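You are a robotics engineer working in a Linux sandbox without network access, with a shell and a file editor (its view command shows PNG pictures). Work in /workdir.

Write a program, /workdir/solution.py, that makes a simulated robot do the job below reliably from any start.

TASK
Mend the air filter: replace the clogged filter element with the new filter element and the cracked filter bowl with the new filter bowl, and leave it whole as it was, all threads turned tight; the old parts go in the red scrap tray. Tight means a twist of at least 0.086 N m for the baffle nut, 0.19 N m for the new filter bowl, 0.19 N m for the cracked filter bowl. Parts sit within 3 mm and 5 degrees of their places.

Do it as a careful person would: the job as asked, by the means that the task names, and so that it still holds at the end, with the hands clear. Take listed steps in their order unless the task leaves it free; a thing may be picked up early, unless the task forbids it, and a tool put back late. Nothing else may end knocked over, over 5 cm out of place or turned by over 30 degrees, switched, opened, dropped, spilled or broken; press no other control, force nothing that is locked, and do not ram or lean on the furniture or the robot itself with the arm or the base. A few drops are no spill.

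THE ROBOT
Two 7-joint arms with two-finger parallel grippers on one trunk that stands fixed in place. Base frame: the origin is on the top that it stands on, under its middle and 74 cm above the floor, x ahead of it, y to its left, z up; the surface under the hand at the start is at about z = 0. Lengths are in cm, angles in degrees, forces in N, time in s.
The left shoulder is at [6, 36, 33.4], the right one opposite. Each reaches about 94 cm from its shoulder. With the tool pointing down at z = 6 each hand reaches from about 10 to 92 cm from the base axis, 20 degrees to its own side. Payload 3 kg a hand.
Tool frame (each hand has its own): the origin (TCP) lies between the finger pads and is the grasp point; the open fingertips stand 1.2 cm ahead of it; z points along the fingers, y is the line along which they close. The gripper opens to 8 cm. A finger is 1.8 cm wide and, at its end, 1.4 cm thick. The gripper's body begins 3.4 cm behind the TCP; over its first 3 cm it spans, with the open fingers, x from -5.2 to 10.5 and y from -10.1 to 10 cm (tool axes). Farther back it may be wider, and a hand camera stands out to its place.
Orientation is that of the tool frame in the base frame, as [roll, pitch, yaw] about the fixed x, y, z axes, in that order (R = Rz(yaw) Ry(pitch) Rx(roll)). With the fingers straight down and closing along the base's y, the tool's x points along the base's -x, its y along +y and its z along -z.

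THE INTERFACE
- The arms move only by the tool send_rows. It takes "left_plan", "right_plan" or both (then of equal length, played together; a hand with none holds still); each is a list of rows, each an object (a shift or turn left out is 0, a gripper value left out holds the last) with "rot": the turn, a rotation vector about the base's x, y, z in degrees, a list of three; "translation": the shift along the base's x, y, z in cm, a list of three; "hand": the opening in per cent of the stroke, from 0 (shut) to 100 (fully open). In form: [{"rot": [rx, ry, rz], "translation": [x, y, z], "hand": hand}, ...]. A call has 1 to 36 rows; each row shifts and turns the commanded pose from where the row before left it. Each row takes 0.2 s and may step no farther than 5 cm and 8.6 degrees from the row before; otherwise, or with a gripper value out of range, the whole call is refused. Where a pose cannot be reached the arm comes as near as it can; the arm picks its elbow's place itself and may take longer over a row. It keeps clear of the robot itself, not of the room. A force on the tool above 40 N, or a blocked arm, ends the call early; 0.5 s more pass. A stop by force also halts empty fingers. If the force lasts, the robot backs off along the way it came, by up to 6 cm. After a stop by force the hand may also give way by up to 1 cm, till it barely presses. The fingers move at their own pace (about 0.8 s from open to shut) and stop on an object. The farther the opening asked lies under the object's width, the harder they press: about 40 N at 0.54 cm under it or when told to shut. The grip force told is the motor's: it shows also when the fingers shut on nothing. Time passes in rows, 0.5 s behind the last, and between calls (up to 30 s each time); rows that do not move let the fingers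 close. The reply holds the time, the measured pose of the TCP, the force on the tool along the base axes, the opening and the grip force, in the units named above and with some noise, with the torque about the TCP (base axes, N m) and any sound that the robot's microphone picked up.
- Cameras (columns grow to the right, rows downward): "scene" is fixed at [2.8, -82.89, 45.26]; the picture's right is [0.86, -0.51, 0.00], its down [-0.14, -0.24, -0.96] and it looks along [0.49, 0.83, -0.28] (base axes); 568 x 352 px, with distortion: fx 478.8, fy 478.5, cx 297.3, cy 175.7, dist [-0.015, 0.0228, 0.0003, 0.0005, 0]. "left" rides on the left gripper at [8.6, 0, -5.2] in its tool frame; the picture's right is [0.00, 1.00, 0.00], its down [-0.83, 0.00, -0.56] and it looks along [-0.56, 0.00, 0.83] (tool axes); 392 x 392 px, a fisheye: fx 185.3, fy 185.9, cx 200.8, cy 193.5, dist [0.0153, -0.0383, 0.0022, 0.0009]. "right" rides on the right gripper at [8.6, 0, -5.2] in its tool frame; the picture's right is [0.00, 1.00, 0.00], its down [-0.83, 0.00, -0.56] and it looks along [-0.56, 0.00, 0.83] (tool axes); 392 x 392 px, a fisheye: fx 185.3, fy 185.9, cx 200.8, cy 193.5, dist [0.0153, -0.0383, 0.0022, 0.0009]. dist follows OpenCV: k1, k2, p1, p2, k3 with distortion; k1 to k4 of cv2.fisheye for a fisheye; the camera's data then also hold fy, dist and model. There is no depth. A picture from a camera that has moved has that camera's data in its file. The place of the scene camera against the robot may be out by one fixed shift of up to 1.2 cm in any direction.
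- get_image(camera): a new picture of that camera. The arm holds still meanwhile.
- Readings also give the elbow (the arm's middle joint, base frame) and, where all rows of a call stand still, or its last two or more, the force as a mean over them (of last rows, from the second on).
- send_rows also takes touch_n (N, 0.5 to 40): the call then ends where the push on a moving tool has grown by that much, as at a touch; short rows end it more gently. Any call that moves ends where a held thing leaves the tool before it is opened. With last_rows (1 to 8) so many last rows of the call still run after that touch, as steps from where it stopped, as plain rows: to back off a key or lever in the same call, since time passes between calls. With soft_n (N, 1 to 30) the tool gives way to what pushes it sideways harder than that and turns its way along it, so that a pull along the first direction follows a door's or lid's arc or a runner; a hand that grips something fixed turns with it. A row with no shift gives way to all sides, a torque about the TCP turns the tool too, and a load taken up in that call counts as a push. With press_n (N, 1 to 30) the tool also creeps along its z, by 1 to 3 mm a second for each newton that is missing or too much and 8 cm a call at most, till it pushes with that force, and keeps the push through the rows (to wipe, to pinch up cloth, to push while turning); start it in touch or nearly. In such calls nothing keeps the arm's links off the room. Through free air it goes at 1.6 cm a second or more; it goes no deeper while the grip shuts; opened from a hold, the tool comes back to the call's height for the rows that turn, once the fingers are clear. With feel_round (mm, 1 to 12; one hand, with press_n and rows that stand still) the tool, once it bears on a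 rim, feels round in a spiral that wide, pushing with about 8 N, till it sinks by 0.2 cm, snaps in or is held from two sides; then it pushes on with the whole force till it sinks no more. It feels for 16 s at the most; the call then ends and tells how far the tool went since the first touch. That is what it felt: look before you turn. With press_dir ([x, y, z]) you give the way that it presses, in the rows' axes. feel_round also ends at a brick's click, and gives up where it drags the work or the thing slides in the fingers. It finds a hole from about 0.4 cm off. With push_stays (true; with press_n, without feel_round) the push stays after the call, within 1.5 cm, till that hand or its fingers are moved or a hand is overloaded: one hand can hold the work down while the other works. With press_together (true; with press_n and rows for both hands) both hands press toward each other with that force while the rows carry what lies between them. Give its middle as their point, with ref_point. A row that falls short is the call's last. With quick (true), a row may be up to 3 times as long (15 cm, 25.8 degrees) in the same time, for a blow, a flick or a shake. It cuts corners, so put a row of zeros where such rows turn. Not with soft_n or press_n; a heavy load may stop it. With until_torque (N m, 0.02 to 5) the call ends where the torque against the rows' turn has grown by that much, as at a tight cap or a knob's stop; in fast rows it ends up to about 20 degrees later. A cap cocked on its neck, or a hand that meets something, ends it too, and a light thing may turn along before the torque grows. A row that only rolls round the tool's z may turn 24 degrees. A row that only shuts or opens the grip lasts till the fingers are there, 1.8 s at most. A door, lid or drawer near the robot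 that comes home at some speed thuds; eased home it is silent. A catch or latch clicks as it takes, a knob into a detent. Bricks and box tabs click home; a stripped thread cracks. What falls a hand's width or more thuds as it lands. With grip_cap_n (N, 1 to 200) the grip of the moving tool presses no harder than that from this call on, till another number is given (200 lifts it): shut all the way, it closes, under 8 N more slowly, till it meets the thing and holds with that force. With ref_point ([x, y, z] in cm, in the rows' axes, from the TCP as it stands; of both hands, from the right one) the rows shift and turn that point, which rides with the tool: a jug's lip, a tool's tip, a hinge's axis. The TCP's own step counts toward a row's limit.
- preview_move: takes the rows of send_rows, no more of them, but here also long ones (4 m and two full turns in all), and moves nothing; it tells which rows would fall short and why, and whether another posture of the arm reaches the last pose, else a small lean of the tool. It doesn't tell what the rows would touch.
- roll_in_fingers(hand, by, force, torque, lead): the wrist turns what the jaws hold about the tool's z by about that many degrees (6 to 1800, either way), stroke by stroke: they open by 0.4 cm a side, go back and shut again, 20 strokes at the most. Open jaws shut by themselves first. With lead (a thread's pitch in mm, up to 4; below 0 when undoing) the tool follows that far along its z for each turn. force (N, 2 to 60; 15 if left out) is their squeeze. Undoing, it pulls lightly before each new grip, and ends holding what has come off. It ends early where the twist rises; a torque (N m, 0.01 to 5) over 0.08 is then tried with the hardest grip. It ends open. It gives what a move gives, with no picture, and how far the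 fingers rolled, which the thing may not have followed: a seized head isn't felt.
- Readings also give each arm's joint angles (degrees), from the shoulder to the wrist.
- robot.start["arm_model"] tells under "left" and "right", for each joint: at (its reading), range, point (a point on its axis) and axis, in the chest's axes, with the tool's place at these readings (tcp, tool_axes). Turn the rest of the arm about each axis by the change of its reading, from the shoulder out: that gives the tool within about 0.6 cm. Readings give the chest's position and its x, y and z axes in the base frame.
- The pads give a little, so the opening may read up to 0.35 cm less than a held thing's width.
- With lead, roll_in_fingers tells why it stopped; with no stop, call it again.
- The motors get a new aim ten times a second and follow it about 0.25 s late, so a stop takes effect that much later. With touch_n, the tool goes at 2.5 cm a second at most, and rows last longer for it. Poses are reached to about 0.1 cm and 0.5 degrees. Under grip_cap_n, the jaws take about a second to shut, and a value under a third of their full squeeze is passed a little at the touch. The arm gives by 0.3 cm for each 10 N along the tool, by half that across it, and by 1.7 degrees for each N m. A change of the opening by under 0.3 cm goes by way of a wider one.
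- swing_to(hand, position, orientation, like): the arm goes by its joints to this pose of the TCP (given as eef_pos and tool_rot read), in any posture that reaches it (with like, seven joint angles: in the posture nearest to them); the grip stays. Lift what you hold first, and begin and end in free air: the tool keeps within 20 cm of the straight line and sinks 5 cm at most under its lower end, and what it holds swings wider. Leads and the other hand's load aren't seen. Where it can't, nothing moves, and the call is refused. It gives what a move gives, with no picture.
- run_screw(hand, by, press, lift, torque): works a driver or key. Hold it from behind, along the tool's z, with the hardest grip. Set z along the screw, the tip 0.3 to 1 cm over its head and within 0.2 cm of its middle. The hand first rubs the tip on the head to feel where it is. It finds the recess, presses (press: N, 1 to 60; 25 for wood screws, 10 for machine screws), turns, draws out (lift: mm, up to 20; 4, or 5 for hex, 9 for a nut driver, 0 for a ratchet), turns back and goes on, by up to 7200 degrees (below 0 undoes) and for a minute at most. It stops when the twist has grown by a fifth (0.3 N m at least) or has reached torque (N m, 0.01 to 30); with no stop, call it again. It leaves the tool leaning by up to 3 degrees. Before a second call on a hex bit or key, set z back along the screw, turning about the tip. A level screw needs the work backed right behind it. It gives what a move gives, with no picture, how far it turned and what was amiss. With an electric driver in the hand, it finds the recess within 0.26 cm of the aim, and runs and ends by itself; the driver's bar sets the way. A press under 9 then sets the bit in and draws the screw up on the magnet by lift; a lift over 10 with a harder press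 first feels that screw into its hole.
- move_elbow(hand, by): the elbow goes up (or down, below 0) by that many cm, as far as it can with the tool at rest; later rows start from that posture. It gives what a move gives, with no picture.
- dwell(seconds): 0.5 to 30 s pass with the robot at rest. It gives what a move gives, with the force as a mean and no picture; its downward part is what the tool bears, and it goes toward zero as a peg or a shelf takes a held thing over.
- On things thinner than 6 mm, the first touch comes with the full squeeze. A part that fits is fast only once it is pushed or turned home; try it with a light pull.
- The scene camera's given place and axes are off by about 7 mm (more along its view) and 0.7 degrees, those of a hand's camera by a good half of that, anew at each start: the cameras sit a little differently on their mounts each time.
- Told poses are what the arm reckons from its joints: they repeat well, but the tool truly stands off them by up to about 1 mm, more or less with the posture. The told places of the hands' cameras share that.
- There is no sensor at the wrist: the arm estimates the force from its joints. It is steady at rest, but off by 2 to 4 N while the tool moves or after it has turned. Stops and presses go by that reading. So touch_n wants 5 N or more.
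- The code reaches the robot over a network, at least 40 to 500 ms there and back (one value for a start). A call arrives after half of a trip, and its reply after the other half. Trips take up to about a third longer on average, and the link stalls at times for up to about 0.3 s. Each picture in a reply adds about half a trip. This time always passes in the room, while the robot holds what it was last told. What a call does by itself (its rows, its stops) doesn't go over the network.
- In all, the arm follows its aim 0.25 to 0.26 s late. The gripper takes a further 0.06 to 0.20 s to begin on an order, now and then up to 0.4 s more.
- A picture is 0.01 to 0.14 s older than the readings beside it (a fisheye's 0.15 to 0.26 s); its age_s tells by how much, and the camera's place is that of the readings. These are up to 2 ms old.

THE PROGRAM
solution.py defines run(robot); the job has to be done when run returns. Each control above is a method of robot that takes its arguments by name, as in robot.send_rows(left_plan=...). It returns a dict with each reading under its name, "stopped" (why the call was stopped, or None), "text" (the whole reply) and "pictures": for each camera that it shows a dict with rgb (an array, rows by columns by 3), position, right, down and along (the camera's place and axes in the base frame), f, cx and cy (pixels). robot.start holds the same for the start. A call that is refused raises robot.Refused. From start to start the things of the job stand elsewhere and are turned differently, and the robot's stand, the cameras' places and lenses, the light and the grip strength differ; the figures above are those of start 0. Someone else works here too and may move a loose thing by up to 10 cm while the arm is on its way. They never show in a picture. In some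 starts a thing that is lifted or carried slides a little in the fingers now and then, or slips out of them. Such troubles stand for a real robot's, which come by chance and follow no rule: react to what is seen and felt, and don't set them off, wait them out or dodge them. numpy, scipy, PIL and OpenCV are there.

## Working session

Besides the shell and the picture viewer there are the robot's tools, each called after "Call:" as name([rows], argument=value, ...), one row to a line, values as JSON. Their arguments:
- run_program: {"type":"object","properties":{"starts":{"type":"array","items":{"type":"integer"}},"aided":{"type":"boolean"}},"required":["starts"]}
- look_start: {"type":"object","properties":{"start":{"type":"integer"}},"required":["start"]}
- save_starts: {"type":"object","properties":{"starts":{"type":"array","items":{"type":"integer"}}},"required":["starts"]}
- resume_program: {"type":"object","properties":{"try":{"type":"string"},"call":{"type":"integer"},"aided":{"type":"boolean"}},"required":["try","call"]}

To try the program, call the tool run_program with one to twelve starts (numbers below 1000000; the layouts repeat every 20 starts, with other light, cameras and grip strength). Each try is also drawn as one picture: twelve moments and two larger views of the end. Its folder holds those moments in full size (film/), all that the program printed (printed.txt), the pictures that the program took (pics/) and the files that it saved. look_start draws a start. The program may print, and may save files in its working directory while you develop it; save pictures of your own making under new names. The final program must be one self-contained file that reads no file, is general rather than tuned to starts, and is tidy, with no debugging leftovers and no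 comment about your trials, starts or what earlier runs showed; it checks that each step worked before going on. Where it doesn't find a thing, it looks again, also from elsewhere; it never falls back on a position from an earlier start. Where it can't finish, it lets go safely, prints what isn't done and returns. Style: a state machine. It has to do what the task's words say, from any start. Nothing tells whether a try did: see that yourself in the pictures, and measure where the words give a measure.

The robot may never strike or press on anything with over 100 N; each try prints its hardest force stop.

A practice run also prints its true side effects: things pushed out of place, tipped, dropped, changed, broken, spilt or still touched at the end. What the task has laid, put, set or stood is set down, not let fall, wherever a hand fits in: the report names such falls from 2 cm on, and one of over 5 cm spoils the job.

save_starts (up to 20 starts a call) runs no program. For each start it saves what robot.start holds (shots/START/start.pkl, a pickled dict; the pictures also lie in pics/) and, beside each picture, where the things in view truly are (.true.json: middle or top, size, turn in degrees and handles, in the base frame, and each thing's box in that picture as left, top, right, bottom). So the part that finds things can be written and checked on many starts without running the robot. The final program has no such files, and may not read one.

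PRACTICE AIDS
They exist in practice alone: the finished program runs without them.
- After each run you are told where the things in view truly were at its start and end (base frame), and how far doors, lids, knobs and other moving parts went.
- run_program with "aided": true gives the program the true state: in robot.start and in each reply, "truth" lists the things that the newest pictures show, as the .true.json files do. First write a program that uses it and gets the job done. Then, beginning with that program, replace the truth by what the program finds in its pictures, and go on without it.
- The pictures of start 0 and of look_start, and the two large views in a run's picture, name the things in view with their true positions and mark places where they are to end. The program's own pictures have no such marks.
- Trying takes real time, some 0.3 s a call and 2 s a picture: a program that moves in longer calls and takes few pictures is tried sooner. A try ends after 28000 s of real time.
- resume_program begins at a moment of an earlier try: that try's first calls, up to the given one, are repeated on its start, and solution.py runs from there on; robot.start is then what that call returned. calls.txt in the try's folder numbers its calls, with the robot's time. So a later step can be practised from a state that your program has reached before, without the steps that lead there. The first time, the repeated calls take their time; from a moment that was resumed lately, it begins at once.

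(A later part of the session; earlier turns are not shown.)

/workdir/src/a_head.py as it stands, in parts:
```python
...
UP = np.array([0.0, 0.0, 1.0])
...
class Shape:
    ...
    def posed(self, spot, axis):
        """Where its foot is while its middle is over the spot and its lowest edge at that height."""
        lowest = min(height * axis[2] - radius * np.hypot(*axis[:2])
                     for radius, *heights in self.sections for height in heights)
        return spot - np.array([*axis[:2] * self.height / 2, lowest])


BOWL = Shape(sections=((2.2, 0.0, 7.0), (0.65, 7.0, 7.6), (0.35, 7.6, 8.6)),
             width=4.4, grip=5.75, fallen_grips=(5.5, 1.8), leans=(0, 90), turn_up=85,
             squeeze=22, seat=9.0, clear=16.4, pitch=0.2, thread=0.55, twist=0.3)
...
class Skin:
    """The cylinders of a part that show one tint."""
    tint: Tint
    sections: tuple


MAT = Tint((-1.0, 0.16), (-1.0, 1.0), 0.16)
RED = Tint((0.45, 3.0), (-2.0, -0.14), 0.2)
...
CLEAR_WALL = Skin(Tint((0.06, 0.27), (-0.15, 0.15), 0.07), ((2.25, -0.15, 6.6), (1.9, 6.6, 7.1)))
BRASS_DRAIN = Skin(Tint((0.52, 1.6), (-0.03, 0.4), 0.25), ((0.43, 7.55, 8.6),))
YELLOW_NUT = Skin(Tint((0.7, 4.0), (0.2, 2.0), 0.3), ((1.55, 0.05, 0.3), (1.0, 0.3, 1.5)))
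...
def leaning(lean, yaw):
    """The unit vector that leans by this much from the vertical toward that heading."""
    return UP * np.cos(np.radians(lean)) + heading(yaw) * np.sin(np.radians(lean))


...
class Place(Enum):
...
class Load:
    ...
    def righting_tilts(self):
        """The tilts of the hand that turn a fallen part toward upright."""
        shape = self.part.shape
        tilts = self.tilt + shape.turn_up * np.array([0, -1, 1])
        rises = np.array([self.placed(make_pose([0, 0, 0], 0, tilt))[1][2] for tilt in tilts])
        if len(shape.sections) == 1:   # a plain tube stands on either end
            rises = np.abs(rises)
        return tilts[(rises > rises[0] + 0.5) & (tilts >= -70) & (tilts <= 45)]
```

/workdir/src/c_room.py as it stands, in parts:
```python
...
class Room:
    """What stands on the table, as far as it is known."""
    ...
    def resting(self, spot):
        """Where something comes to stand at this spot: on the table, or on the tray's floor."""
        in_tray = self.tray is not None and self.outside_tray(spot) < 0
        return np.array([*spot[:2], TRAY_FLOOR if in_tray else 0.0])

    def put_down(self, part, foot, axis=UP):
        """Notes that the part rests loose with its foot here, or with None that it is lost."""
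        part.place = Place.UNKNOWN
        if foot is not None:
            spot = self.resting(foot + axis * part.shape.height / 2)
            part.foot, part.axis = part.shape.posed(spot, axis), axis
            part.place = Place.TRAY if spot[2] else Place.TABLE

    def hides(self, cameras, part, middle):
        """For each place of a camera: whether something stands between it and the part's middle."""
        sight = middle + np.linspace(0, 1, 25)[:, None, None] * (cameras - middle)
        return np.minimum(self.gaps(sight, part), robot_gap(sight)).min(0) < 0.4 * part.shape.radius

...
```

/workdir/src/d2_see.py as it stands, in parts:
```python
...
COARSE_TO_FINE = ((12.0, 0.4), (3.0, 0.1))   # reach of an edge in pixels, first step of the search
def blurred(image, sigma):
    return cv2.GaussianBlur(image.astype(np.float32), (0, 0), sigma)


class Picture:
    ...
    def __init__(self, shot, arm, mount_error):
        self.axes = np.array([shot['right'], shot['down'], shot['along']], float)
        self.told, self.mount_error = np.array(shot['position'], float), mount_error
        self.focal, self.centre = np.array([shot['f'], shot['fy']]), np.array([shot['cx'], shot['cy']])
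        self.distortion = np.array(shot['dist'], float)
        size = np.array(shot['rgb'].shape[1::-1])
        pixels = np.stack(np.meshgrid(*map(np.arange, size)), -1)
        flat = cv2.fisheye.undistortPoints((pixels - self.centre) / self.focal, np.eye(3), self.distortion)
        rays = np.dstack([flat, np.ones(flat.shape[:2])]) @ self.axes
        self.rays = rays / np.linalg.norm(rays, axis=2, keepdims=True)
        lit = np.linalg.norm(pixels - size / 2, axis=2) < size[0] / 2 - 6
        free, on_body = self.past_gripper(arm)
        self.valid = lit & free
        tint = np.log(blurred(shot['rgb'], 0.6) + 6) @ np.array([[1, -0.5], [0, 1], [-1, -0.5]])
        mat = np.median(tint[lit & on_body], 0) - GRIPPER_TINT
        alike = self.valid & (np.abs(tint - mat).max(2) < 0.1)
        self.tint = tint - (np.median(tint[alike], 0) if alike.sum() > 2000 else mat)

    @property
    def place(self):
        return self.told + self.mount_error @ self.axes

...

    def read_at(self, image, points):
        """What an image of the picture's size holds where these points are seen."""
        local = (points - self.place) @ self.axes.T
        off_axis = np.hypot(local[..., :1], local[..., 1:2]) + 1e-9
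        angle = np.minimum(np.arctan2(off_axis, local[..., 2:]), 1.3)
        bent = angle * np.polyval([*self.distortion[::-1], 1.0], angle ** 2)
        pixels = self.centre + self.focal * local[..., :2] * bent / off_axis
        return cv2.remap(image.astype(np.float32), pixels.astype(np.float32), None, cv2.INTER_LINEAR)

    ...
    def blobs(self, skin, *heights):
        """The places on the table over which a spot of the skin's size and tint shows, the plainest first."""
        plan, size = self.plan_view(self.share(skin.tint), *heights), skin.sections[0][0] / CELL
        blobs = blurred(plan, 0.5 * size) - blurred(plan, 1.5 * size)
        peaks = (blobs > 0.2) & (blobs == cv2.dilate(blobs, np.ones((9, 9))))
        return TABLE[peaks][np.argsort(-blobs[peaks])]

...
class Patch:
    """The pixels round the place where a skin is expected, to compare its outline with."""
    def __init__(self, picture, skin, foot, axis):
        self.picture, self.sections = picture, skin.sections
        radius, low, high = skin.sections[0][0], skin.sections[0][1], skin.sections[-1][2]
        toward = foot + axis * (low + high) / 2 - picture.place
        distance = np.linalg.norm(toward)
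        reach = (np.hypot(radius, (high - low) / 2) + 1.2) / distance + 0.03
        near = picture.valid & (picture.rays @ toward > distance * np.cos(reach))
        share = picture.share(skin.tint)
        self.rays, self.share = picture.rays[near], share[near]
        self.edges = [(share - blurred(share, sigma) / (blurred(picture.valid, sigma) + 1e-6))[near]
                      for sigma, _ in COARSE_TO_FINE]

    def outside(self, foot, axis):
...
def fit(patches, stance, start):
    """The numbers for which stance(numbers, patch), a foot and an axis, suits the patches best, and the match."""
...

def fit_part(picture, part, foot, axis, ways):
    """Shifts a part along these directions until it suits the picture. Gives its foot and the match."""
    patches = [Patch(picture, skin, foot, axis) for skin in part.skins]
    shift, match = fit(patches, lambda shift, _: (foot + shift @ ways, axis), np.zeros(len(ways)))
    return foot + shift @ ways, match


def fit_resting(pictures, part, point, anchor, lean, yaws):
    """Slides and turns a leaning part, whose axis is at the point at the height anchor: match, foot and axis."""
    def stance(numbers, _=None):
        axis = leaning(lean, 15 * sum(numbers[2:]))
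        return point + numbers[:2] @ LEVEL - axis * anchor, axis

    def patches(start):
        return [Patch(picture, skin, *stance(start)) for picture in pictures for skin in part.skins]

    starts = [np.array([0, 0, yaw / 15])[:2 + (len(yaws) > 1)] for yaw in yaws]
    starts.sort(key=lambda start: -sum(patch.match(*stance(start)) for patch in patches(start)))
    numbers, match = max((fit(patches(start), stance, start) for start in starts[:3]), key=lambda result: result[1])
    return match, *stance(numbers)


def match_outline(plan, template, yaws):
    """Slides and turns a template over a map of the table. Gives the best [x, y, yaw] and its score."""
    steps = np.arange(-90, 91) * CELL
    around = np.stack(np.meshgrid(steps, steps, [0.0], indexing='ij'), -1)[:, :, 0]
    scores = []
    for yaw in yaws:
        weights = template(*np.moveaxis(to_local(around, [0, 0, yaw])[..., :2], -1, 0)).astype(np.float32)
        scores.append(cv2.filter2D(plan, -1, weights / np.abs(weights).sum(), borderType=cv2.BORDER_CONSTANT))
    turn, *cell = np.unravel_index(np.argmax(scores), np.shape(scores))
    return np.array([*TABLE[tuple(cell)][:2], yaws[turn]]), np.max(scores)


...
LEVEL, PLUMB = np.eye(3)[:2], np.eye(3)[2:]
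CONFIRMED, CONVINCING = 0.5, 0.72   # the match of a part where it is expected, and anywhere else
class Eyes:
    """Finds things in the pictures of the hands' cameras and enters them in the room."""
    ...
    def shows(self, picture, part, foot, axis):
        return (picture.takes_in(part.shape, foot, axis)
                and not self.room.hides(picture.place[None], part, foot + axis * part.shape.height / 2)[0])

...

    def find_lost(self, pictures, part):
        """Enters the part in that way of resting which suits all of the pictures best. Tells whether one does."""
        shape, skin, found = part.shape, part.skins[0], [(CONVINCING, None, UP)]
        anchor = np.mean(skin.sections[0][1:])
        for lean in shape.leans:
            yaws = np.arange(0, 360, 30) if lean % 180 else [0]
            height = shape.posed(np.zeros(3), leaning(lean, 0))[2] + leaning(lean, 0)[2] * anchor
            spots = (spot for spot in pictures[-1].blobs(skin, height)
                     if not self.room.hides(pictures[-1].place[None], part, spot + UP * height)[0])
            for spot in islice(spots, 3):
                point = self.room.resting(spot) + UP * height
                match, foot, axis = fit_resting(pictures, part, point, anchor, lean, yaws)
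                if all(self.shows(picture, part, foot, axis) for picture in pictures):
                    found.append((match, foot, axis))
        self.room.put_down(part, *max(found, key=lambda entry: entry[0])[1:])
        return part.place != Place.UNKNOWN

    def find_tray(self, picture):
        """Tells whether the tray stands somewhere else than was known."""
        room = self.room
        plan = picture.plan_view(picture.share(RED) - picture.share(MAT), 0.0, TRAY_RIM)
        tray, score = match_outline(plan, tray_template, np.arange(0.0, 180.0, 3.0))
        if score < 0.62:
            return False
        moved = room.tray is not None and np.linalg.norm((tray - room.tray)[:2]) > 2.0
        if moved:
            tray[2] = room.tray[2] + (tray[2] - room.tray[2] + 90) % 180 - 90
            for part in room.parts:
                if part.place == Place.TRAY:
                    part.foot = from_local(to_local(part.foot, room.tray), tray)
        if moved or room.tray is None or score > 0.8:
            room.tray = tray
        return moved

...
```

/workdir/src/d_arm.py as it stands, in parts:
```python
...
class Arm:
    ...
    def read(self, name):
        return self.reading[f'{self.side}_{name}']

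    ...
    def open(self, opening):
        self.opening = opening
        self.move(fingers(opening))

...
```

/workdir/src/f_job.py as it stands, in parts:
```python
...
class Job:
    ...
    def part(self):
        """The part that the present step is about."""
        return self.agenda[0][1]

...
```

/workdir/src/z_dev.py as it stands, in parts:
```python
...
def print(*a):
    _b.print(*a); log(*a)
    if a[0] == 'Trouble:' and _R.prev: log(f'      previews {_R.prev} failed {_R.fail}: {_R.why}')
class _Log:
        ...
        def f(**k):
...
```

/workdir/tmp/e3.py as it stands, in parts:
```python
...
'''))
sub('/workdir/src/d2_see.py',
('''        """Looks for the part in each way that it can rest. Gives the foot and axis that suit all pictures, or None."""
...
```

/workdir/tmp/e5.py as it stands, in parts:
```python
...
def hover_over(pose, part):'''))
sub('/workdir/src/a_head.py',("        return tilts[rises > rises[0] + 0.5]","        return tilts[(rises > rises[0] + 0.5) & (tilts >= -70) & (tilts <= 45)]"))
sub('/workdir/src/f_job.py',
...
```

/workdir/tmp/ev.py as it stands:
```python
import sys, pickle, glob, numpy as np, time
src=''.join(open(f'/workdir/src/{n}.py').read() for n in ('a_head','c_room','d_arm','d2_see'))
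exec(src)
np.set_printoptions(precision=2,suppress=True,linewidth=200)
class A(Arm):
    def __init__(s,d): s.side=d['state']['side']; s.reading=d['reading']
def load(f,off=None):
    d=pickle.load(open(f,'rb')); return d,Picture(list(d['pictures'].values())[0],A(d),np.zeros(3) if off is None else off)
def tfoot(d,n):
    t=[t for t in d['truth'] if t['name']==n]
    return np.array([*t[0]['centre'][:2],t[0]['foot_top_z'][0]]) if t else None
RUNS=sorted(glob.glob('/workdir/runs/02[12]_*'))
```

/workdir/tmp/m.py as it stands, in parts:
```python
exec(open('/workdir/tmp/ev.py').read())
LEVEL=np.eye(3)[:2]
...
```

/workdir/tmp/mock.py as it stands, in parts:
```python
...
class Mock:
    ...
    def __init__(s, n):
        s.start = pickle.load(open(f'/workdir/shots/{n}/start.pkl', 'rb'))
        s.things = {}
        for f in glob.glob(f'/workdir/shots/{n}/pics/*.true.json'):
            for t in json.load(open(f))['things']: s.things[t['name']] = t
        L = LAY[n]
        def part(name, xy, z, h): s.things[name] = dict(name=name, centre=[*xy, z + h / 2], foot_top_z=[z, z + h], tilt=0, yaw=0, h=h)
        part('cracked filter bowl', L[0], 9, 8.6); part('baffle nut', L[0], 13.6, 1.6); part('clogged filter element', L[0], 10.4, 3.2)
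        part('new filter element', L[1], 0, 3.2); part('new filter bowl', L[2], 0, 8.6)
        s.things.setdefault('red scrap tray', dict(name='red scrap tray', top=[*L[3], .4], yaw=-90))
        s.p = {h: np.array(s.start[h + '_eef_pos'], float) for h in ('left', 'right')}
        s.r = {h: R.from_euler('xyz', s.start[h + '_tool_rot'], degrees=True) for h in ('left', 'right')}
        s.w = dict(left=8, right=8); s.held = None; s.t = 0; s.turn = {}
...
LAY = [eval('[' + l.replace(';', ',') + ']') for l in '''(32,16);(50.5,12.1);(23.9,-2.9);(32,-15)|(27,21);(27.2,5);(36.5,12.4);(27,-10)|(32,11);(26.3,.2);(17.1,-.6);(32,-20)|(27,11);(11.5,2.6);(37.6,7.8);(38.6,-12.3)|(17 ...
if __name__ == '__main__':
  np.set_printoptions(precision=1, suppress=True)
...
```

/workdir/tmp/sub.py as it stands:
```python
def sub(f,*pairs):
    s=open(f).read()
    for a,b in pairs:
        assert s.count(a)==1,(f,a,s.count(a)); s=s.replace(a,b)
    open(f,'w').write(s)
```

View /workdir/tmp/a.png

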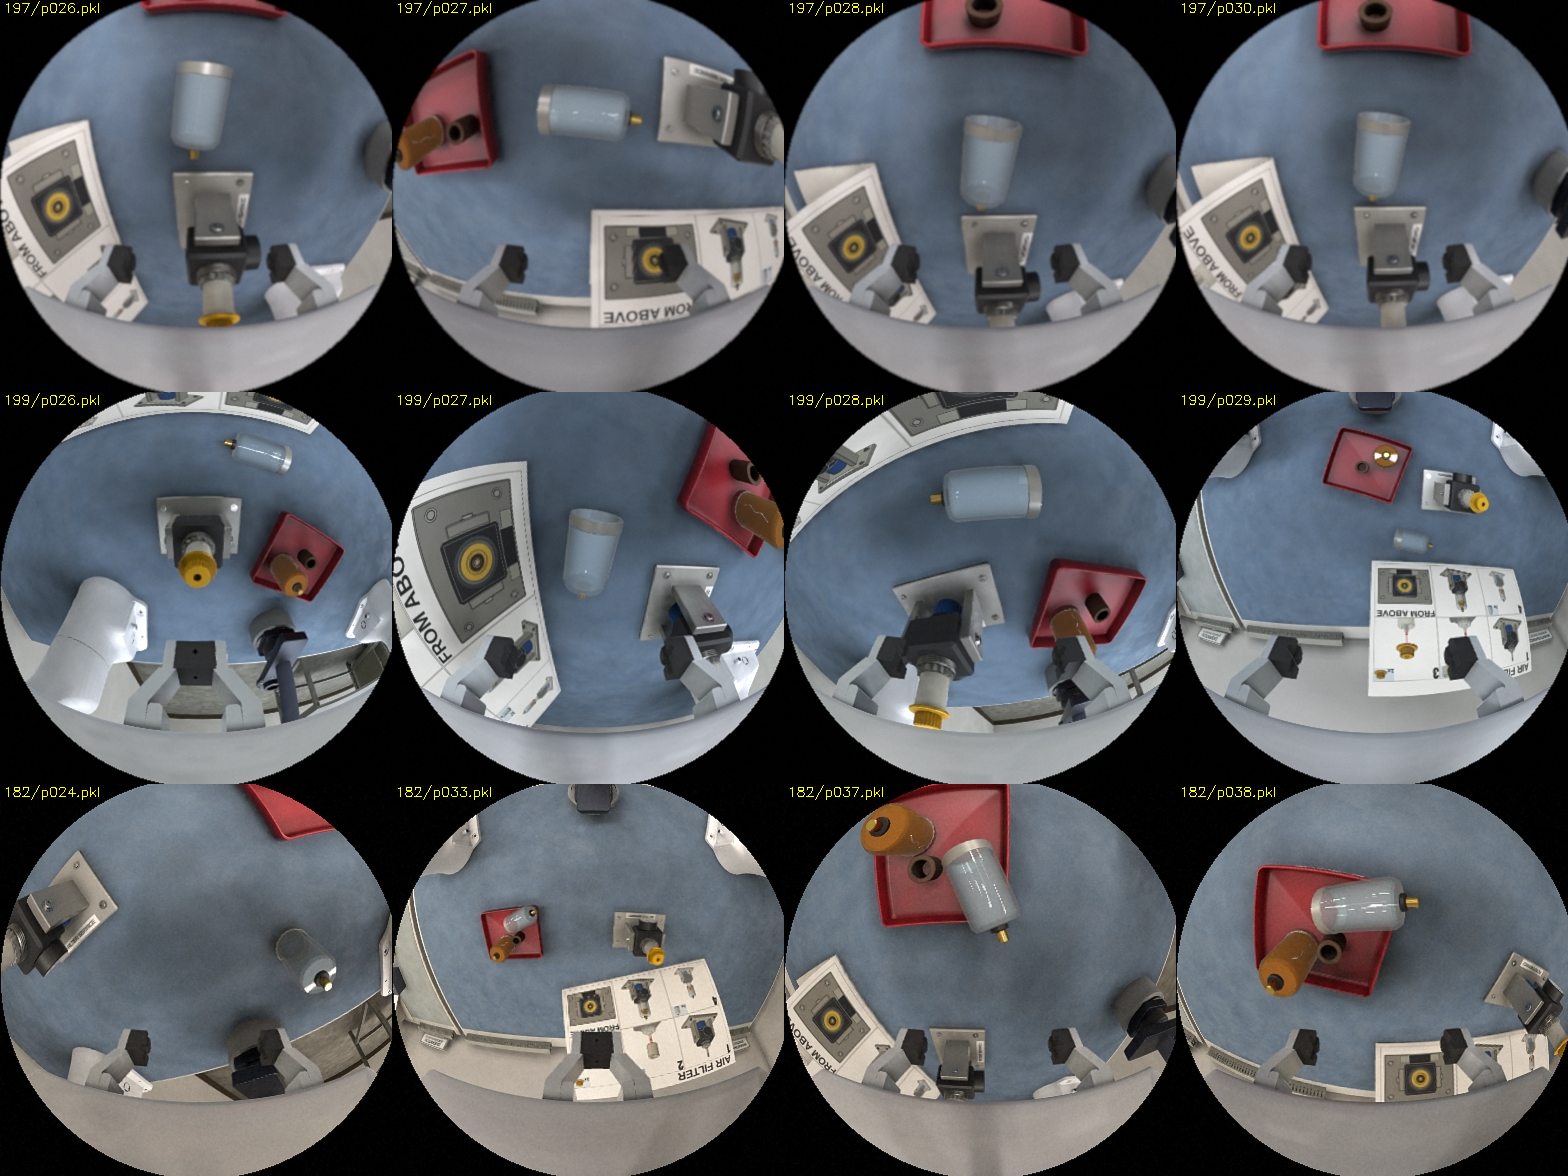

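```bash
cd /workdir && cat > tmp/e7.py <<'EOF'
import sys; sys.path.insert(0,'/workdir/tmp')
from sub import sub
sub('/workdir/src/a_head.py',
('''    tint: Tint
    sections: tuple

''','''    tint: Tint
    sections: tuple
    hidden_from: float = 180.0   # angle between the axis and the way to the camera, from which the part hides it

'''),
("((0.43, 7.55, 8.6),))","((0.43, 7.55, 8.6),), hidden_from=108.0)"),
("leans=(0, 90), turn_up=85","leans=(0, 70, 90, 110), turn_up=85"),
("        tilts = self.tilt + shape.turn_up * np.array([0, -1, 1])\n",
 "        tilts = self.tilt + min(shape.turn_up, np.degrees(np.arccos(self.part.axis[2]))) * np.array([0, -1, 1])\n"))
s=open('/workdir/src/d2_see.py').read()
a=s.index("    def find_lost("); b=s.index("    def find_tray(")
s=s[:a]+'''    def find_lost(self, pictures, part):
        """Enters the part in that way of resting which suits all of the pictures best. Tells whether one does."""
        room, found = self.room, [(CONVINCING, None, UP)]
        for picture, skin, lean in product(pictures, part.skins, part.shape.leans):
            anchor, axis = np.mean(skin.sections[0][1:]), leaning(lean, 0)
            height = part.shape.posed(np.zeros(3), axis)[2] + axis[2] * anchor
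            points = (room.resting(spot) + UP * height for spot in picture.blobs(skin, height))
            for point in islice((point for point in points if not room.hides(picture.place[None], part, point)[0]), 3):
                match, foot, axis = fit_resting(pictures, part, point, anchor, lean)
                if all(self.shows(view, part, foot, axis) for view in pictures):
                    found.append((match, foot, axis))
        room.put_down(part, *max(found, key=lambda entry: entry[0])[1:])
        return part.place != Place.UNKNOWN

'''+s[b:]
a=s.index("def fit_part("); b=s.index("def match_outline(")
s=s[:a]+'''def patches_of(pictures, part, foot, axis):
    """A patch for each skin in each picture in which the part itself does not hide it."""
    def angle(picture):
        toward = picture.place - foot - axis * part.shape.height
        return np.degrees(np.arccos(toward @ axis / np.linalg.norm(toward)))

    return [Patch(picture, skin, foot, axis) for picture in pictures for skin in part.skins
            if angle(picture) <= skin.hidden_from]


def fit_part(picture, part, foot, axis, ways):
    """Shifts a part along these directions until it suits the picture. Gives its foot and the match."""
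    patches = patches_of([picture], part, foot, axis)
    shift, match = fit(patches, lambda shift, _: (foot + shift @ ways, axis), np.zeros(len(ways)))
    return foot + shift @ ways, match


def fit_resting(pictures, part, point, anchor, lean):
    """Slides and turns a leaning part, from where its axis has the point at the height anchor: match, foot, axis."""
    def stance(numbers, _=None):
        axis = leaning(lean, 15 * sum(numbers[2:]))
        return point + numbers[:2] @ LEVEL - axis * anchor, axis

    starts = [np.array([0, 0, turn]) for turn in range(0, 24, 2)] if lean % 180 else [np.zeros(2)]
    tries = [(patches_of(pictures, part, *stance(start)), start) for start in starts]
    tries.sort(key=lambda entry: -np.mean([patch.match(*stance(entry[1])) for patch in entry[0]]))
    numbers, match = max((fit(patches, stance, start) for patches, start in tries[:2]), key=lambda result: result[1])
    return match, *stance(numbers)


'''+s[b:]
open('/workdir/src/d2_see.py','w').write(s)
sub('/workdir/src/d2_see.py',
('''        share = picture.share(skin.tint)
        self.rays, self.share = picture.rays[near], share[near]
        self.edges = [(share - blurred(share, sigma) / (blurred(picture.valid, sigma) + 1e-6))[near]
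                      for sigma, _ in COARSE_TO_FINE]
''','''        self.rays, (self.share, *self.edges) = picture.rays[near], picture.layers(skin.tint)[:, near]
'''),
('''    def read_at(self, image, points):''','''    def layers(self, tint):
        """The share of the tint, and by how much it exceeds that round each pixel, from coarse to fine."""
        if tint not in self.known_layers:
            share = self.share(tint)
            self.known_layers[tint] = np.array([share] + [
                share - blurred(share, sigma) / (blurred(self.valid, sigma) + 1e-6) for sigma, _ in COARSE_TO_FINE])
        return self.known_layers[tint]

    def read_at(self, image, points):'''),
('''if alike.sum() > 2000 else mat)
''','''if alike.sum() > 2000 else mat)
        self.known_layers = {}
'''))
EOF
python3 tmp/e7.py && cat > tmp/t1.py <<'EOF'
exec(open('/workdir/tmp/ev.py').read())
def room_of(d):
    r=Room(); s=d['state']; r.filter,r.tray,r.leaflet=s['filter'],s['tray'],s['leaflet']; r.far_edge=r.filter[0]+40
    for p in r.parts:
        pl,p.foot,p.axis=s['parts'][p.name]; p.place=Place[pl]
    return r
def ld(f):
    st=pickle.load(open(f,'rb'))['state']; return load(f,st['mount'][st['side']])
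def trial(files,name,verbose=True):
    L=[ld(f) for f in files]; d=L[-1][0]; r=room_of(d); e=Eyes(None,r); part=[p for p in r.parts if p.name==name][0]; part.place=Place.UNKNOWN
    res=[]
    g=globals(); orig=g['fit_resting']
    def spy(*a):
        o=orig(*a); res.append((round(o[0],2),a[4],tuple(np.round(o[1]+o[2]*part.shape.height/2,1)[:2].tolist()),round(np.degrees(np.arctan2(o[2][1],o[2][0]))),[round(float(p.match(*o[1:])),2) for p in patches_of(a[0],part,*o[1:])], all(e.shows(v,part,*o[1:]) for v in a[0]))); return o
    g['fit_resting']=spy; t=time.time(); out=e.find_lost([l[1] for l in L],part); g['fit_resting']=orig
    T=[t for t in d['truth'] if t['name']==name]
    print([f[-12:-4] for f in files],'%.1fs'%(time.time()-t),'truth',T and (T[0]['centre'],T[0]['tilt']),'->',out and ('lean %.0f'%np.degrees(np.arccos(part.axis[2])),part.middle))
    if verbose:
        seen=set()
        for x in sorted(res,key=lambda x:-x[0]):
            key=(x[1],round(x[2][0]/3),round(x[2][1]/3))
            if key not in seen and len(seen)<verbose: print('     ',*x); seen.add(key)
if __name__=='__main__':
  for s,sets in ((197,([26,27],[28],[30])),(199,([27,28],[29],[36])),(182,([24],[25],[33],[37,38]))):
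    for fs in sets: trial([f'runs/026_start{s}/p0{k}.pkl' for k in fs],'new filter bowl',3)
EOF
python3 tmp/t1.py
```

```text
['197/p026', '197/p027'] 7.7s truth ([28.5, -1.9, 2.2], 90) -> ('lean 90', array([28.55, -1.85,  2.2 ]))
      0.83 90 (28.6, -1.8) 83 [0.79, 0.83, 0.85] True
      0.82 90 (28.7, -0.7) 83 [0.85, 0.78] True
      0.81 110 (28.3, -3.5) -96 [0.8, 0.81] True
['197/p028'] 1.7s truth ([28.5, -1.9, 2.2], 90) -> ('lean 90', array([28.52, -1.75,  2.2 ]))
      0.8 90 (28.5, -1.8) 82 [0.8] True
      0.78 110 (28.6, -2.0) 86 [0.76] True
      0.76 110 (5.0, -2.2) -142 [0.76] False
['197/p030'] 1.9s truth ([28.5, -1.9, 2.2], 90) -> ('lean 90', array([28.56, -1.77,  2.2 ]))
      0.8 90 (28.6, -1.8) 82 [0.8] True
      0.8 110 (4.9, -2.1) -138 [0.8] False
      0.77 70 (11.0, 36.0) 117 [0.77] False
['199/p027', '199/p028'] 7.6s truth ([33.7, 8.5, 2.2], 90) -> ('lean 90', array([33.61,  8.57,  2.2 ]))
      0.81 90 (33.6, 8.6) 79 [0.77, 0.79, 0.78] True
      0.76 110 (33.7, 8.4) 84 [0.76, 0.73] True
      0.65 70 (33.7, 8.4) 79 [0.72, 0.51, 0.72] True
['199/p029'] 1.1s truth ([33.7, 8.5, 2.2], 90) -> ('lean 90', array([33.68,  8.46,  2.2 ]))
      0.89 90 (33.7, 8.5) 80 [0.89] True
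      0.87 110 (33.4, 8.4) 74 [0.87] True
      0.75 70 (10.9, 31.6) 52 [0.0, 0.75] False
['199/p036'] 1.2s truth ([33.7, 8.5, 2.2], 90) -> ('lean 110', array([33.41,  7.63,  2.99]))
      0.9 110 (33.4, 7.6) 81 [0.9] True
      0.89 90 (33.6, 8.6) 80 [0.89] True
      0.84 70 (33.5, 7.8) 79 [0.84] True
['182/p024'] 2.2s truth ([14.2, -9.8, 4.3], 0) -> False
      0.68 70 (2.0, -26.2) 174 [0.67] False
      0.68 110 (3.9, -26.2) -3 [0.0, 0.68] False
      0.61 0 (14.2, -9.6) 0 [0.57, 0.65] True
['182/p025'] 1.0s truth ([14.2, -9.8, 4.3], 0) -> False
      0.87 110 (8.0, 27.9) -150 [0.0, 0.87] False
      0.76 90 (9.6, 30.0) 42 [0.72] False
      0.66 90 (14.6, -9.9) -112 [0.66] True
['182/p033'] 1.2s truth ([27.6, -15.4, 3.9], 71) -> False
      0.85 90 (8.4, 28.9) -135 [0.0, 0.7] False
      0.83 110 (8.6, 28.4) -149 [0.0, 0.82] False
      0.66 70 (27.1, -16.1) 94 [0.88, 0.44] True
['182/p037', '182/p038'] 8.8s truth ([27.6, -15.4, 3.9], 71) -> ('lean 70', array([ 27.53, -15.23,   3.94]))
      0.79 70 (27.5, -15.2) 112 [0.98, 0.77, 0.71, 0.71] True
      0.75 90 (27.4, -14.5) 116 [0.77, -0.04, 0.72] True
      0.7 110 (27.7, -15.9) -68 [0.76, 0.65] True
```

```bash
cd /workdir; ls; ls src tmp runs; wc -l src/*; cat build_final.sh build_aided.sh build_drop.sh
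```

```text
build_aided.sh
build_drop.sh
build_final.sh
old
pics
runs
shots
solution.py
src
start0
tmp
runs:
002_start1
003_start0
004_start0
005_start0
006_start0
007_start0
008_start0
009_start0
010_start0
011_start0
012_start14
013_start14
014_start1
015_start1
016_start1
017_start1
018_start1
019_start10
019_start14
019_start16
019_start18
019_start19
019_start8
020_start7
021_start102
021_start103
021_start105
021_start108
021_start111
021_start112
021_start114
021_start115
021_start116
021_start117
021_start118
021_start119
022_start120
022_start123
022_start124
022_start126
022_start128
022_start129
022_start131
022_start133
022_start134
022_start136
022_start137
022_start138
023_start4
024_start143
024_start144
024_start154
024_start156
025_start160
025_start161
025_start162
025_start165
025_start167
025_start168
025_start169
025_start171
025_start172
025_start175
025_start176
025_start178
026_start180
026_start181
026_start182
026_start183
026_start186
026_start187
026_start189
026_start190
026_start193
026_start195
026_start197
026_start199

src:
a_head.py
c_room.py
d2_see.py
d_arm.py
e_plan.py
f_job.py
z_dev.py

tmp:
a.png
b.png
base.py
cams.pkl
cmp.py
core.py
crop.py
d1.py
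dbg.py
dims.py
e1.py
e2.py
e3.py
e4.py
e5.py
e6.py
e7.py
ev.py
fk.py
geo.py
m.py
m0.png
m1.png
m2.py
mk.sh
mock.py
mont.py
o0.txt
o1.txt
pk.py
rep.py
rows0.pkl
rows1.pkl
show.sh
stats.py
sub.py
t1.py
  223 src/a_head.py
  133 src/c_room.py
  324 src/d2_see.py
  140 src/d_arm.py
  168 src/e_plan.py
  508 src/f_job.py
  112 src/z_dev.py
 1608 total
cd /workdir; cat src/a_head.py src/c_room.py src/d_arm.py src/d2_see.py src/e_plan.py src/f_job.py > solution.py
cd /workdir; cat src/a_head.py src/c_room.py src/d_arm.py src/d2_see.py src/e_plan.py src/f_job.py src/z_dev.py > solution.py
cd /workdir; sh build_aided.sh; sed -i "s/^_DROPS = \[\]/_DROPS = $1/" solution.py
```

```bash
cd /workdir; cat src/a_head.py src/c_room.py
```

```text
"""Mends the air filter: new element, new bowl, old parts into the scrap tray.

Lengths are in cm, angles in degrees, forces in N and twists in N m. A pose of a hand is the
array [x, y, z, yaw, tilt]: the fingers point down, the hand is turned by yaw about the
vertical and then leans by tilt about the line along which the fingers close.
"""
from contextlib import suppress
from dataclasses import dataclass, field
from enum import Enum, auto
from itertools import chain, islice, product

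import cv2
import numpy as np
from scipy.optimize import minimize
from scipy.spatial.transform import Rotation

UP = np.array([0.0, 0.0, 1.0])


class Trouble(Exception):
    """A step did not work."""


# ---------------------------------------------------------------------------- the things

@dataclass(frozen=True)
class Shape:
    """A round part. Heights count from its foot, the end that faces the filter."""
    sections: tuple      # (radius, from, to) of the cylinders that make it up
    width: float         # where the fingers hold it
    grip: float          # height of the grasp point
    fallen_grips: tuple  # the same when it has fallen over, for a hand that leans over its top, and over its foot
    leans: tuple         # of its axis, at which it can come to rest
    turn_up: float       # by how much it is turned when it has fallen over, to drop upright from there
    squeeze: float
    seat: float          # height of the foot above the table when it is home on the filter
    clear: float         # the same where it has come clear of the filter
    pitch: float = 0.0
    thread: float = 0.0  # how far above the seat the thread takes hold
    twist: float = 0.0   # that it is tightened with: the least asked for, and a margin

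    @property
    def radius(self):
        return self.sections[0][0]

    @property
    def height(self):
        return self.sections[-1][2]

    def posed(self, spot, axis):
        """Where its foot is while its middle is over the spot and its lowest edge at that height."""
        lowest = min(height * axis[2] - radius * np.hypot(*axis[:2])
                     for radius, *heights in self.sections for height in heights)
        return spot - np.array([*axis[:2] * self.height / 2, lowest])


BOWL = Shape(sections=((2.2, 0.0, 7.0), (0.65, 7.0, 7.6), (0.35, 7.6, 8.6)),
             width=4.4, grip=5.75, fallen_grips=(5.5, 1.8), leans=(0, 70, 90, 110), turn_up=85,
             squeeze=22, seat=9.0, clear=16.4, pitch=0.2, thread=0.55, twist=0.3)
NUT = Shape(sections=((1.65, 0.0, 0.3), (1.08, 0.3, 1.6)),
            width=2.15, grip=1.7, fallen_grips=(0.3, 0.3), leans=(0, 114, 180), turn_up=70,
            squeeze=22, seat=13.6, clear=15.8, pitch=0.1, thread=0.62, twist=0.15)
ELEMENT = Shape(sections=((1.3, 0.0, 3.2),),
                width=2.6, grip=2.4, fallen_grips=(1.6, 1.6), leans=(0, 90), turn_up=70,
                squeeze=15, seat=10.4, clear=15.7)


@dataclass(frozen=True)
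class Tint:
    """A range of colours. Both measures count from the blue mat's, so light and shade drop out."""
    warmth: tuple        # log(red / blue)
    greenness: tuple     # log(green / sqrt(red blue))
    softness: float


@dataclass(frozen=True)
class Skin:
    """The cylinders of a part that show one tint."""
    tint: Tint
    sections: tuple
    hidden_from: float = 180.0   # angle between the axis and the way to the camera, from which the part hides it


MAT = Tint((-1.0, 0.16), (-1.0, 1.0), 0.16)
RED = Tint((0.45, 3.0), (-2.0, -0.14), 0.2)
AMBER_WALL = Skin(Tint((0.62, 2.0), (-0.12, 0.32), 0.4), ((2.12, 1.0, 6.6), (1.9, 6.6, 7.1)))
CLEAR_WALL = Skin(Tint((0.06, 0.27), (-0.15, 0.15), 0.07), ((2.25, -0.15, 6.6), (1.9, 6.6, 7.1)))
BRASS_DRAIN = Skin(Tint((0.52, 1.6), (-0.03, 0.4), 0.25), ((0.43, 7.55, 8.6),), hidden_from=108.0)
YELLOW_NUT = Skin(Tint((0.7, 4.0), (0.2, 2.0), 0.3), ((1.55, 0.05, 0.3), (1.0, 0.3, 1.5)))
BROWN_TUBE = Skin(Tint((0.42, 1.0), (-0.24, 0.08), 0.2), ((1.3, 0.1, 3.2),))
PALE_TUBE = Skin(Tint((0.16, 0.6), (-0.15, 0.15), 0.16), ((1.34, 0.1, 3.2),))

TRAY_INSIDE = np.array([7.1, 6.1])   # half sides
TRAY_WALL, TRAY_RIM, TRAY_FLOOR = 0.4, 2.5, 0.4
LEAFLET_HALF_WIDTH, LEAFLET_DEPTH, LEAFLET_HEIGHT, LEAFLET_LEAN = 21.0, 19.3, 26.5, 13.4
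HOUSING_RADIUS, HOUSING_TOP = 4.6, 9.6


def heading(yaw):
    """The level unit vector at this angle from the base's x."""
    return np.array([np.cos(np.radians(yaw)), np.sin(np.radians(yaw)), 0.0])


def leaning(lean, yaw):
    """The unit vector that leans by this much from the vertical toward that heading."""
    return UP * np.cos(np.radians(lean)) + heading(yaw) * np.sin(np.radians(lean))


def to_local(points, flat):
    """Points in the axes of a thing that stands at flat = [x, y, yaw]."""
    axes = np.array([heading(flat[2]), heading(flat[2] + 90), UP])
    return (points - [flat[0], flat[1], 0.0]) @ axes.T


def from_local(points, flat):
    axes = np.array([heading(flat[2]), heading(flat[2] + 90), UP])
    return np.asarray(points) @ axes + [flat[0], flat[1], 0.0]


def circle(axis, count):
    """Unit vectors all round the axis."""
    first = np.cross(axis, [1.0, 0, 0] if abs(axis[0]) < 0.8 else [0, 1.0, 0])
    first /= np.linalg.norm(first)
    angles = np.linspace(0, 2 * np.pi, count, endpoint=False)[:, None]
    return np.cos(angles) * first + np.sin(angles) * np.cross(axis, first)


def rims(shape, foot, axis):
    """Points on the edges of a part, and half way between them."""
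    around = circle(axis, 12)
    return np.vstack([foot + axis * height + around * radius
                      for radius, low, high in shape.sections for height in (low, (low + high) / 2, high)])


def make_pose(point, yaw, tilt=0.0):
    return np.array([*point, yaw, tilt], float)


def raised(pose, by):
    return pose + [0, 0, by, 0, 0]


def at_height(pose, z):
    return raised(pose, z - pose[2])


def tool_frame(poses):
    """The orientation of the tool at one pose or at each of many."""
    poses = np.asarray(poses)
    angles = np.stack([poses[..., 3], 180.0 - poses[..., 4]], -1)
    return Rotation.from_euler('ZY', angles, degrees=True)


class Place(Enum):
    FILTER = auto()
    TABLE = auto()
    TRAY = auto()
    HAND = auto()
    UNKNOWN = auto()


@dataclass(eq=False)
class Part:
    name: str
    shape: Shape
    skins: tuple         # the most telling first
    place: Place
    foot: np.ndarray = None
    axis: np.ndarray = field(default_factory=UP.copy)

    @property
    def upright(self):
        return self.axis[2] > 0.97

    @property
    def middle(self):
        return self.foot + self.axis * self.shape.height / 2

    @property
    def width(self):
        return self.shape.width if self.upright else 2 * self.shape.radius

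    def grasp_point(self, yaw, tilt):
        over_foot = tilt * (heading(yaw) @ self.axis) > 0
        return self.foot + self.axis * (self.shape.grip if self.upright else self.shape.fallen_grips[int(over_foot)])

    @property
    def opening(self):
        """Of the fingers when they come for it."""
        return self.width + (2.6 if self.upright else 3.4)


@dataclass
class Load:
    """A part in the fingers, with its foot and its axis in the tool's frame."""
    part: Part
    foot: np.ndarray
    axis: np.ndarray
    tilt: int   # of the hand when it took hold

    @classmethod
    def gripped(cls, part, pose):
        back = tool_frame(pose).inv()
        return cls(part, back.apply(part.foot - pose[:3]) * [1, 0, 1], back.apply(part.axis), round(pose[4]))

    def placed(self, pose):
        """Its foot and its axis while the hand is at the pose."""
        frame = tool_frame(pose)
        return pose[:3] + frame.apply(self.foot), frame.apply(self.axis)

    def pose_over(self, spot, yaw, tilt=0.0):
        """The pose of the hand at which its middle is over the spot and its lowest edge at that height."""
        foot, axis = self.placed(make_pose([0, 0, 0], yaw, tilt))
        return make_pose(self.part.shape.posed(spot, axis) - foot, yaw, tilt)

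    def righting_tilts(self):
        """The tilts of the hand that turn a fallen part toward upright."""
        shape = self.part.shape
        tilts = self.tilt + min(shape.turn_up, np.degrees(np.arccos(self.part.axis[2]))) * np.array([0, -1, 1])
        rises = np.array([self.placed(make_pose([0, 0, 0], 0, tilt))[1][2] for tilt in tilts])
        if len(shape.sections) == 1:   # a plain tube stands on either end
            rises = np.abs(rises)
        return tilts[(rises > rises[0] + 0.5) & (tilts >= -70) & (tilts <= 45)]


# ---------------------------------------------------------------------------- keeping clear

def grid(xs, ys, zs, radius=0.0):
    return np.array([[x, y, z, radius] for x, y, z in product(xs, ys, zs)])


ACROSS_HAND = np.linspace(-10.1, 10.1, 14)
HAND_BODY = np.vstack([
    grid([-2.4, 0.0, 2.4], ACROSS_HAND, [-3.4]),
    grid([-2.6, 2.6], ACROSS_HAND, [-6.5]),
    grid([-3.1, 3.1], ACROSS_HAND[[0, 3, 10, 13]], [-10.0, -14.0]),
    grid([-5.2, -3.8], [-1.7, 0.0, 1.7], [-4.5, -8.3]),                 # the box behind
    grid([4.5, 6.2, 7.8, 9.3, 10.8], [-1.5, 1.5], [-4.6, -8.3]),        # the camera
    grid([0.0], [0.0], [-13.0, -17.0, -21.0], radius=5.0)])
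FINGER_BALLS = slice(len(HAND_BODY), -1)
CAMERA = np.array([8.6, 0.0, -5.2])
WRIST_BEHIND, WRIST_OFFSET, WRIST_RADIUS = 20.7, 8.8, 6.5


def hand_balls(poses, opening, shoulder):
    """Balls that cover the hand and the wrist at each pose: their middles and their radii."""
    inner = opening / 2
    balls = np.vstack([HAND_BODY] + [
        grid([-0.9, 0.9], [side * inner, side * (inner + thick)], [z])
        for side in (-1, 1) for z, thick in ((1.2, 1.4), (-0.8, 1.9), (-2.4, 2.8))])
    frames = tool_frame(poses).as_matrix()
    middles = poses[:, None, :3] + balls[:, :3] @ frames.transpose(0, 2, 1)
    along = frames[:, :, 2]
    wrist = poses[:, :3] - WRIST_BEHIND * along
    inward = np.cross(along, np.cross((shoulder - wrist) * [1, 1, 0], along))
    wrist = wrist + WRIST_OFFSET * inward / np.linalg.norm(inward, axis=1, keepdims=True)
    return np.concatenate([middles, wrist[:, None]], 1), np.append(balls[:, 3], WRIST_RADIUS)


def prism_gap(side, above):
    return np.hypot(np.maximum(side, 0), np.maximum(above, 0)) + np.minimum(np.maximum(side, above), 0)


def post_gap(points, middle, radius, top):
    side = np.hypot(points[..., 0] - middle[0], points[..., 1] - middle[1]) - radius
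    return prism_gap(side, points[..., 2] - top)


def robot_gap(points):
    """The distance from each point to the robot's mast, its foot and bracket, and the arms' bases."""
    bracket = prism_gap((np.abs(points[..., :2]) - [8.0, 2.2]).max(-1), np.abs(points[..., 2] - 9.0) - 1.5)
    return np.min([bracket, post_gap(points, (0, 0), 4.4, 10.0), post_gap(points, (0, 0), 1.7, 200.0),
                   post_gap(points, (6, 36), 7.0, 40.0), post_gap(points, (6, -36), 7.0, 40.0)], 0)


class Room:
    """What stands on the table, as far as it is known."""

    def __init__(self):
        self.old_bowl = Part('cracked filter bowl', BOWL, (AMBER_WALL,), Place.FILTER)
        self.nut = Part('baffle nut', NUT, (YELLOW_NUT,), Place.FILTER)
        self.old_element = Part('clogged filter element', ELEMENT, (BROWN_TUBE,), Place.FILTER)
        self.new_element = Part('new filter element', ELEMENT, (PALE_TUBE,), Place.UNKNOWN)
        self.new_bowl = Part('new filter bowl', BOWL, (BRASS_DRAIN, CLEAR_WALL), Place.UNKNOWN)
        self.parts = [self.old_bowl, self.nut, self.old_element, self.new_element, self.new_bowl]
        self.filter = None   # [x, y] of its axis
        self.tray = None     # [x, y, yaw] of its middle and long side
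        self.leaflet = None  # [x, y, yaw] of the middle of its front edge, facing inward
        self.far_edge = 99.0  # x at which the mat ends, before the wall

    def set_filter(self, axis):
        self.filter = np.array(axis)
        for part in self.parts:
            if part.place == Place.FILTER:
                part.foot = self.on_axis(part.shape.seat)

    def on_axis(self, z):
        return np.array([*self.filter, z])

    def outside_tray(self, points):
        return (np.abs(to_local(points, self.tray)[..., :2]) - TRAY_INSIDE).max(-1)

    def resting(self, spot):
        """Where something comes to stand at this spot: on the table, or on the tray's floor."""
        in_tray = self.tray is not None and self.outside_tray(spot) < 0
        return np.array([*spot[:2], TRAY_FLOOR if in_tray else 0.0])

    def put_down(self, part, foot, axis=UP):
        """Notes that the part rests loose with its foot here, or with None that it is lost."""
        part.place = Place.UNKNOWN
        if foot is not None:
            spot = self.resting(foot + axis * part.shape.height / 2)
            part.foot, part.axis = part.shape.posed(spot, axis), axis
            part.place = Place.TRAY if spot[2] else Place.TABLE

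    def hides(self, cameras, part, middle):
        """For each place of a camera: whether something stands between it and the part's middle."""
        sight = middle + np.linspace(0, 1, 25)[:, None, None] * (cameras - middle)
        return np.minimum(self.gaps(sight, part), robot_gap(sight)).min(0) < 0.4 * part.shape.radius

    def gaps(self, points, but=None):
        """The distance from each point to the nearest thing other than the given part."""
        gaps = [self.far_edge + 1.0 - points[..., 0]]
        if self.filter is not None:
            gaps += [post_gap(points, self.filter, HOUSING_RADIUS, HOUSING_TOP),
                     post_gap(points, self.filter, 6.5, 0.6)]
            if but is None or but.place != Place.FILTER:
                top = max([NUT.seat + NUT.height] + [part.shape.seat + part.shape.height for part in self.parts
                                                     if part.place in (Place.FILTER, Place.UNKNOWN)])
                gaps.append(post_gap(points, self.filter, BOWL.radius, top))
        for part in self.parts:
            if part is not but and part.place in (Place.TABLE, Place.TRAY):
                edge = rims(part.shape, part.foot, part.axis)
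                radius = np.linalg.norm((edge - part.middle)[:, :2], axis=1).max()
                gaps.append(post_gap(points, part.middle, radius, edge[:, 2].max()))
        if self.tray is not None:
            wall = np.abs(self.outside_tray(points) - TRAY_WALL / 2) - TRAY_WALL / 2
            gaps.append(prism_gap(wall, points[..., 2] - TRAY_RIM))
        if self.leaflet is not None:
            depth, across, z = np.moveaxis(to_local(points, self.leaflet), -1, 0)
            face = (z * LEAFLET_LEAN - depth * LEAFLET_HEIGHT) / np.hypot(LEAFLET_LEAN, LEAFLET_HEIGHT)
            profile = np.max([face, z - LEAFLET_HEIGHT, depth - LEAFLET_DEPTH], 0)
            gaps.append(prism_gap(np.abs(across) - LEAFLET_HALF_WIDTH, profile))
        return np.min(gaps, 0)

    def clearance(self, arm, poses, opening, but=None, load=None):
        """At each pose: how far the hand and its load stay from the things, and the hand from the robot."""
        poses = np.atleast_2d(poses)
        middles, radii = hand_balls(poses, opening, arm.shoulder)
        gaps = (self.gaps(middles, but) - radii).min(1)
        gaps = np.minimum(gaps, 3 * np.delete(middles[..., 2] - radii, FINGER_BALLS, 1).min(1))
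        if load is not None:
            edge = np.vstack([rims(load.part.shape, load.foot, load.axis), load.foot])
            edge = poses[:, None, :3] + edge @ tool_frame(poses).as_matrix().transpose(0, 2, 1)
            gaps = np.minimum(gaps, np.minimum(self.gaps(edge, load.part), robot_gap(edge)).min(1))
        return gaps, (robot_gap(middles) - radii).min(1)
```

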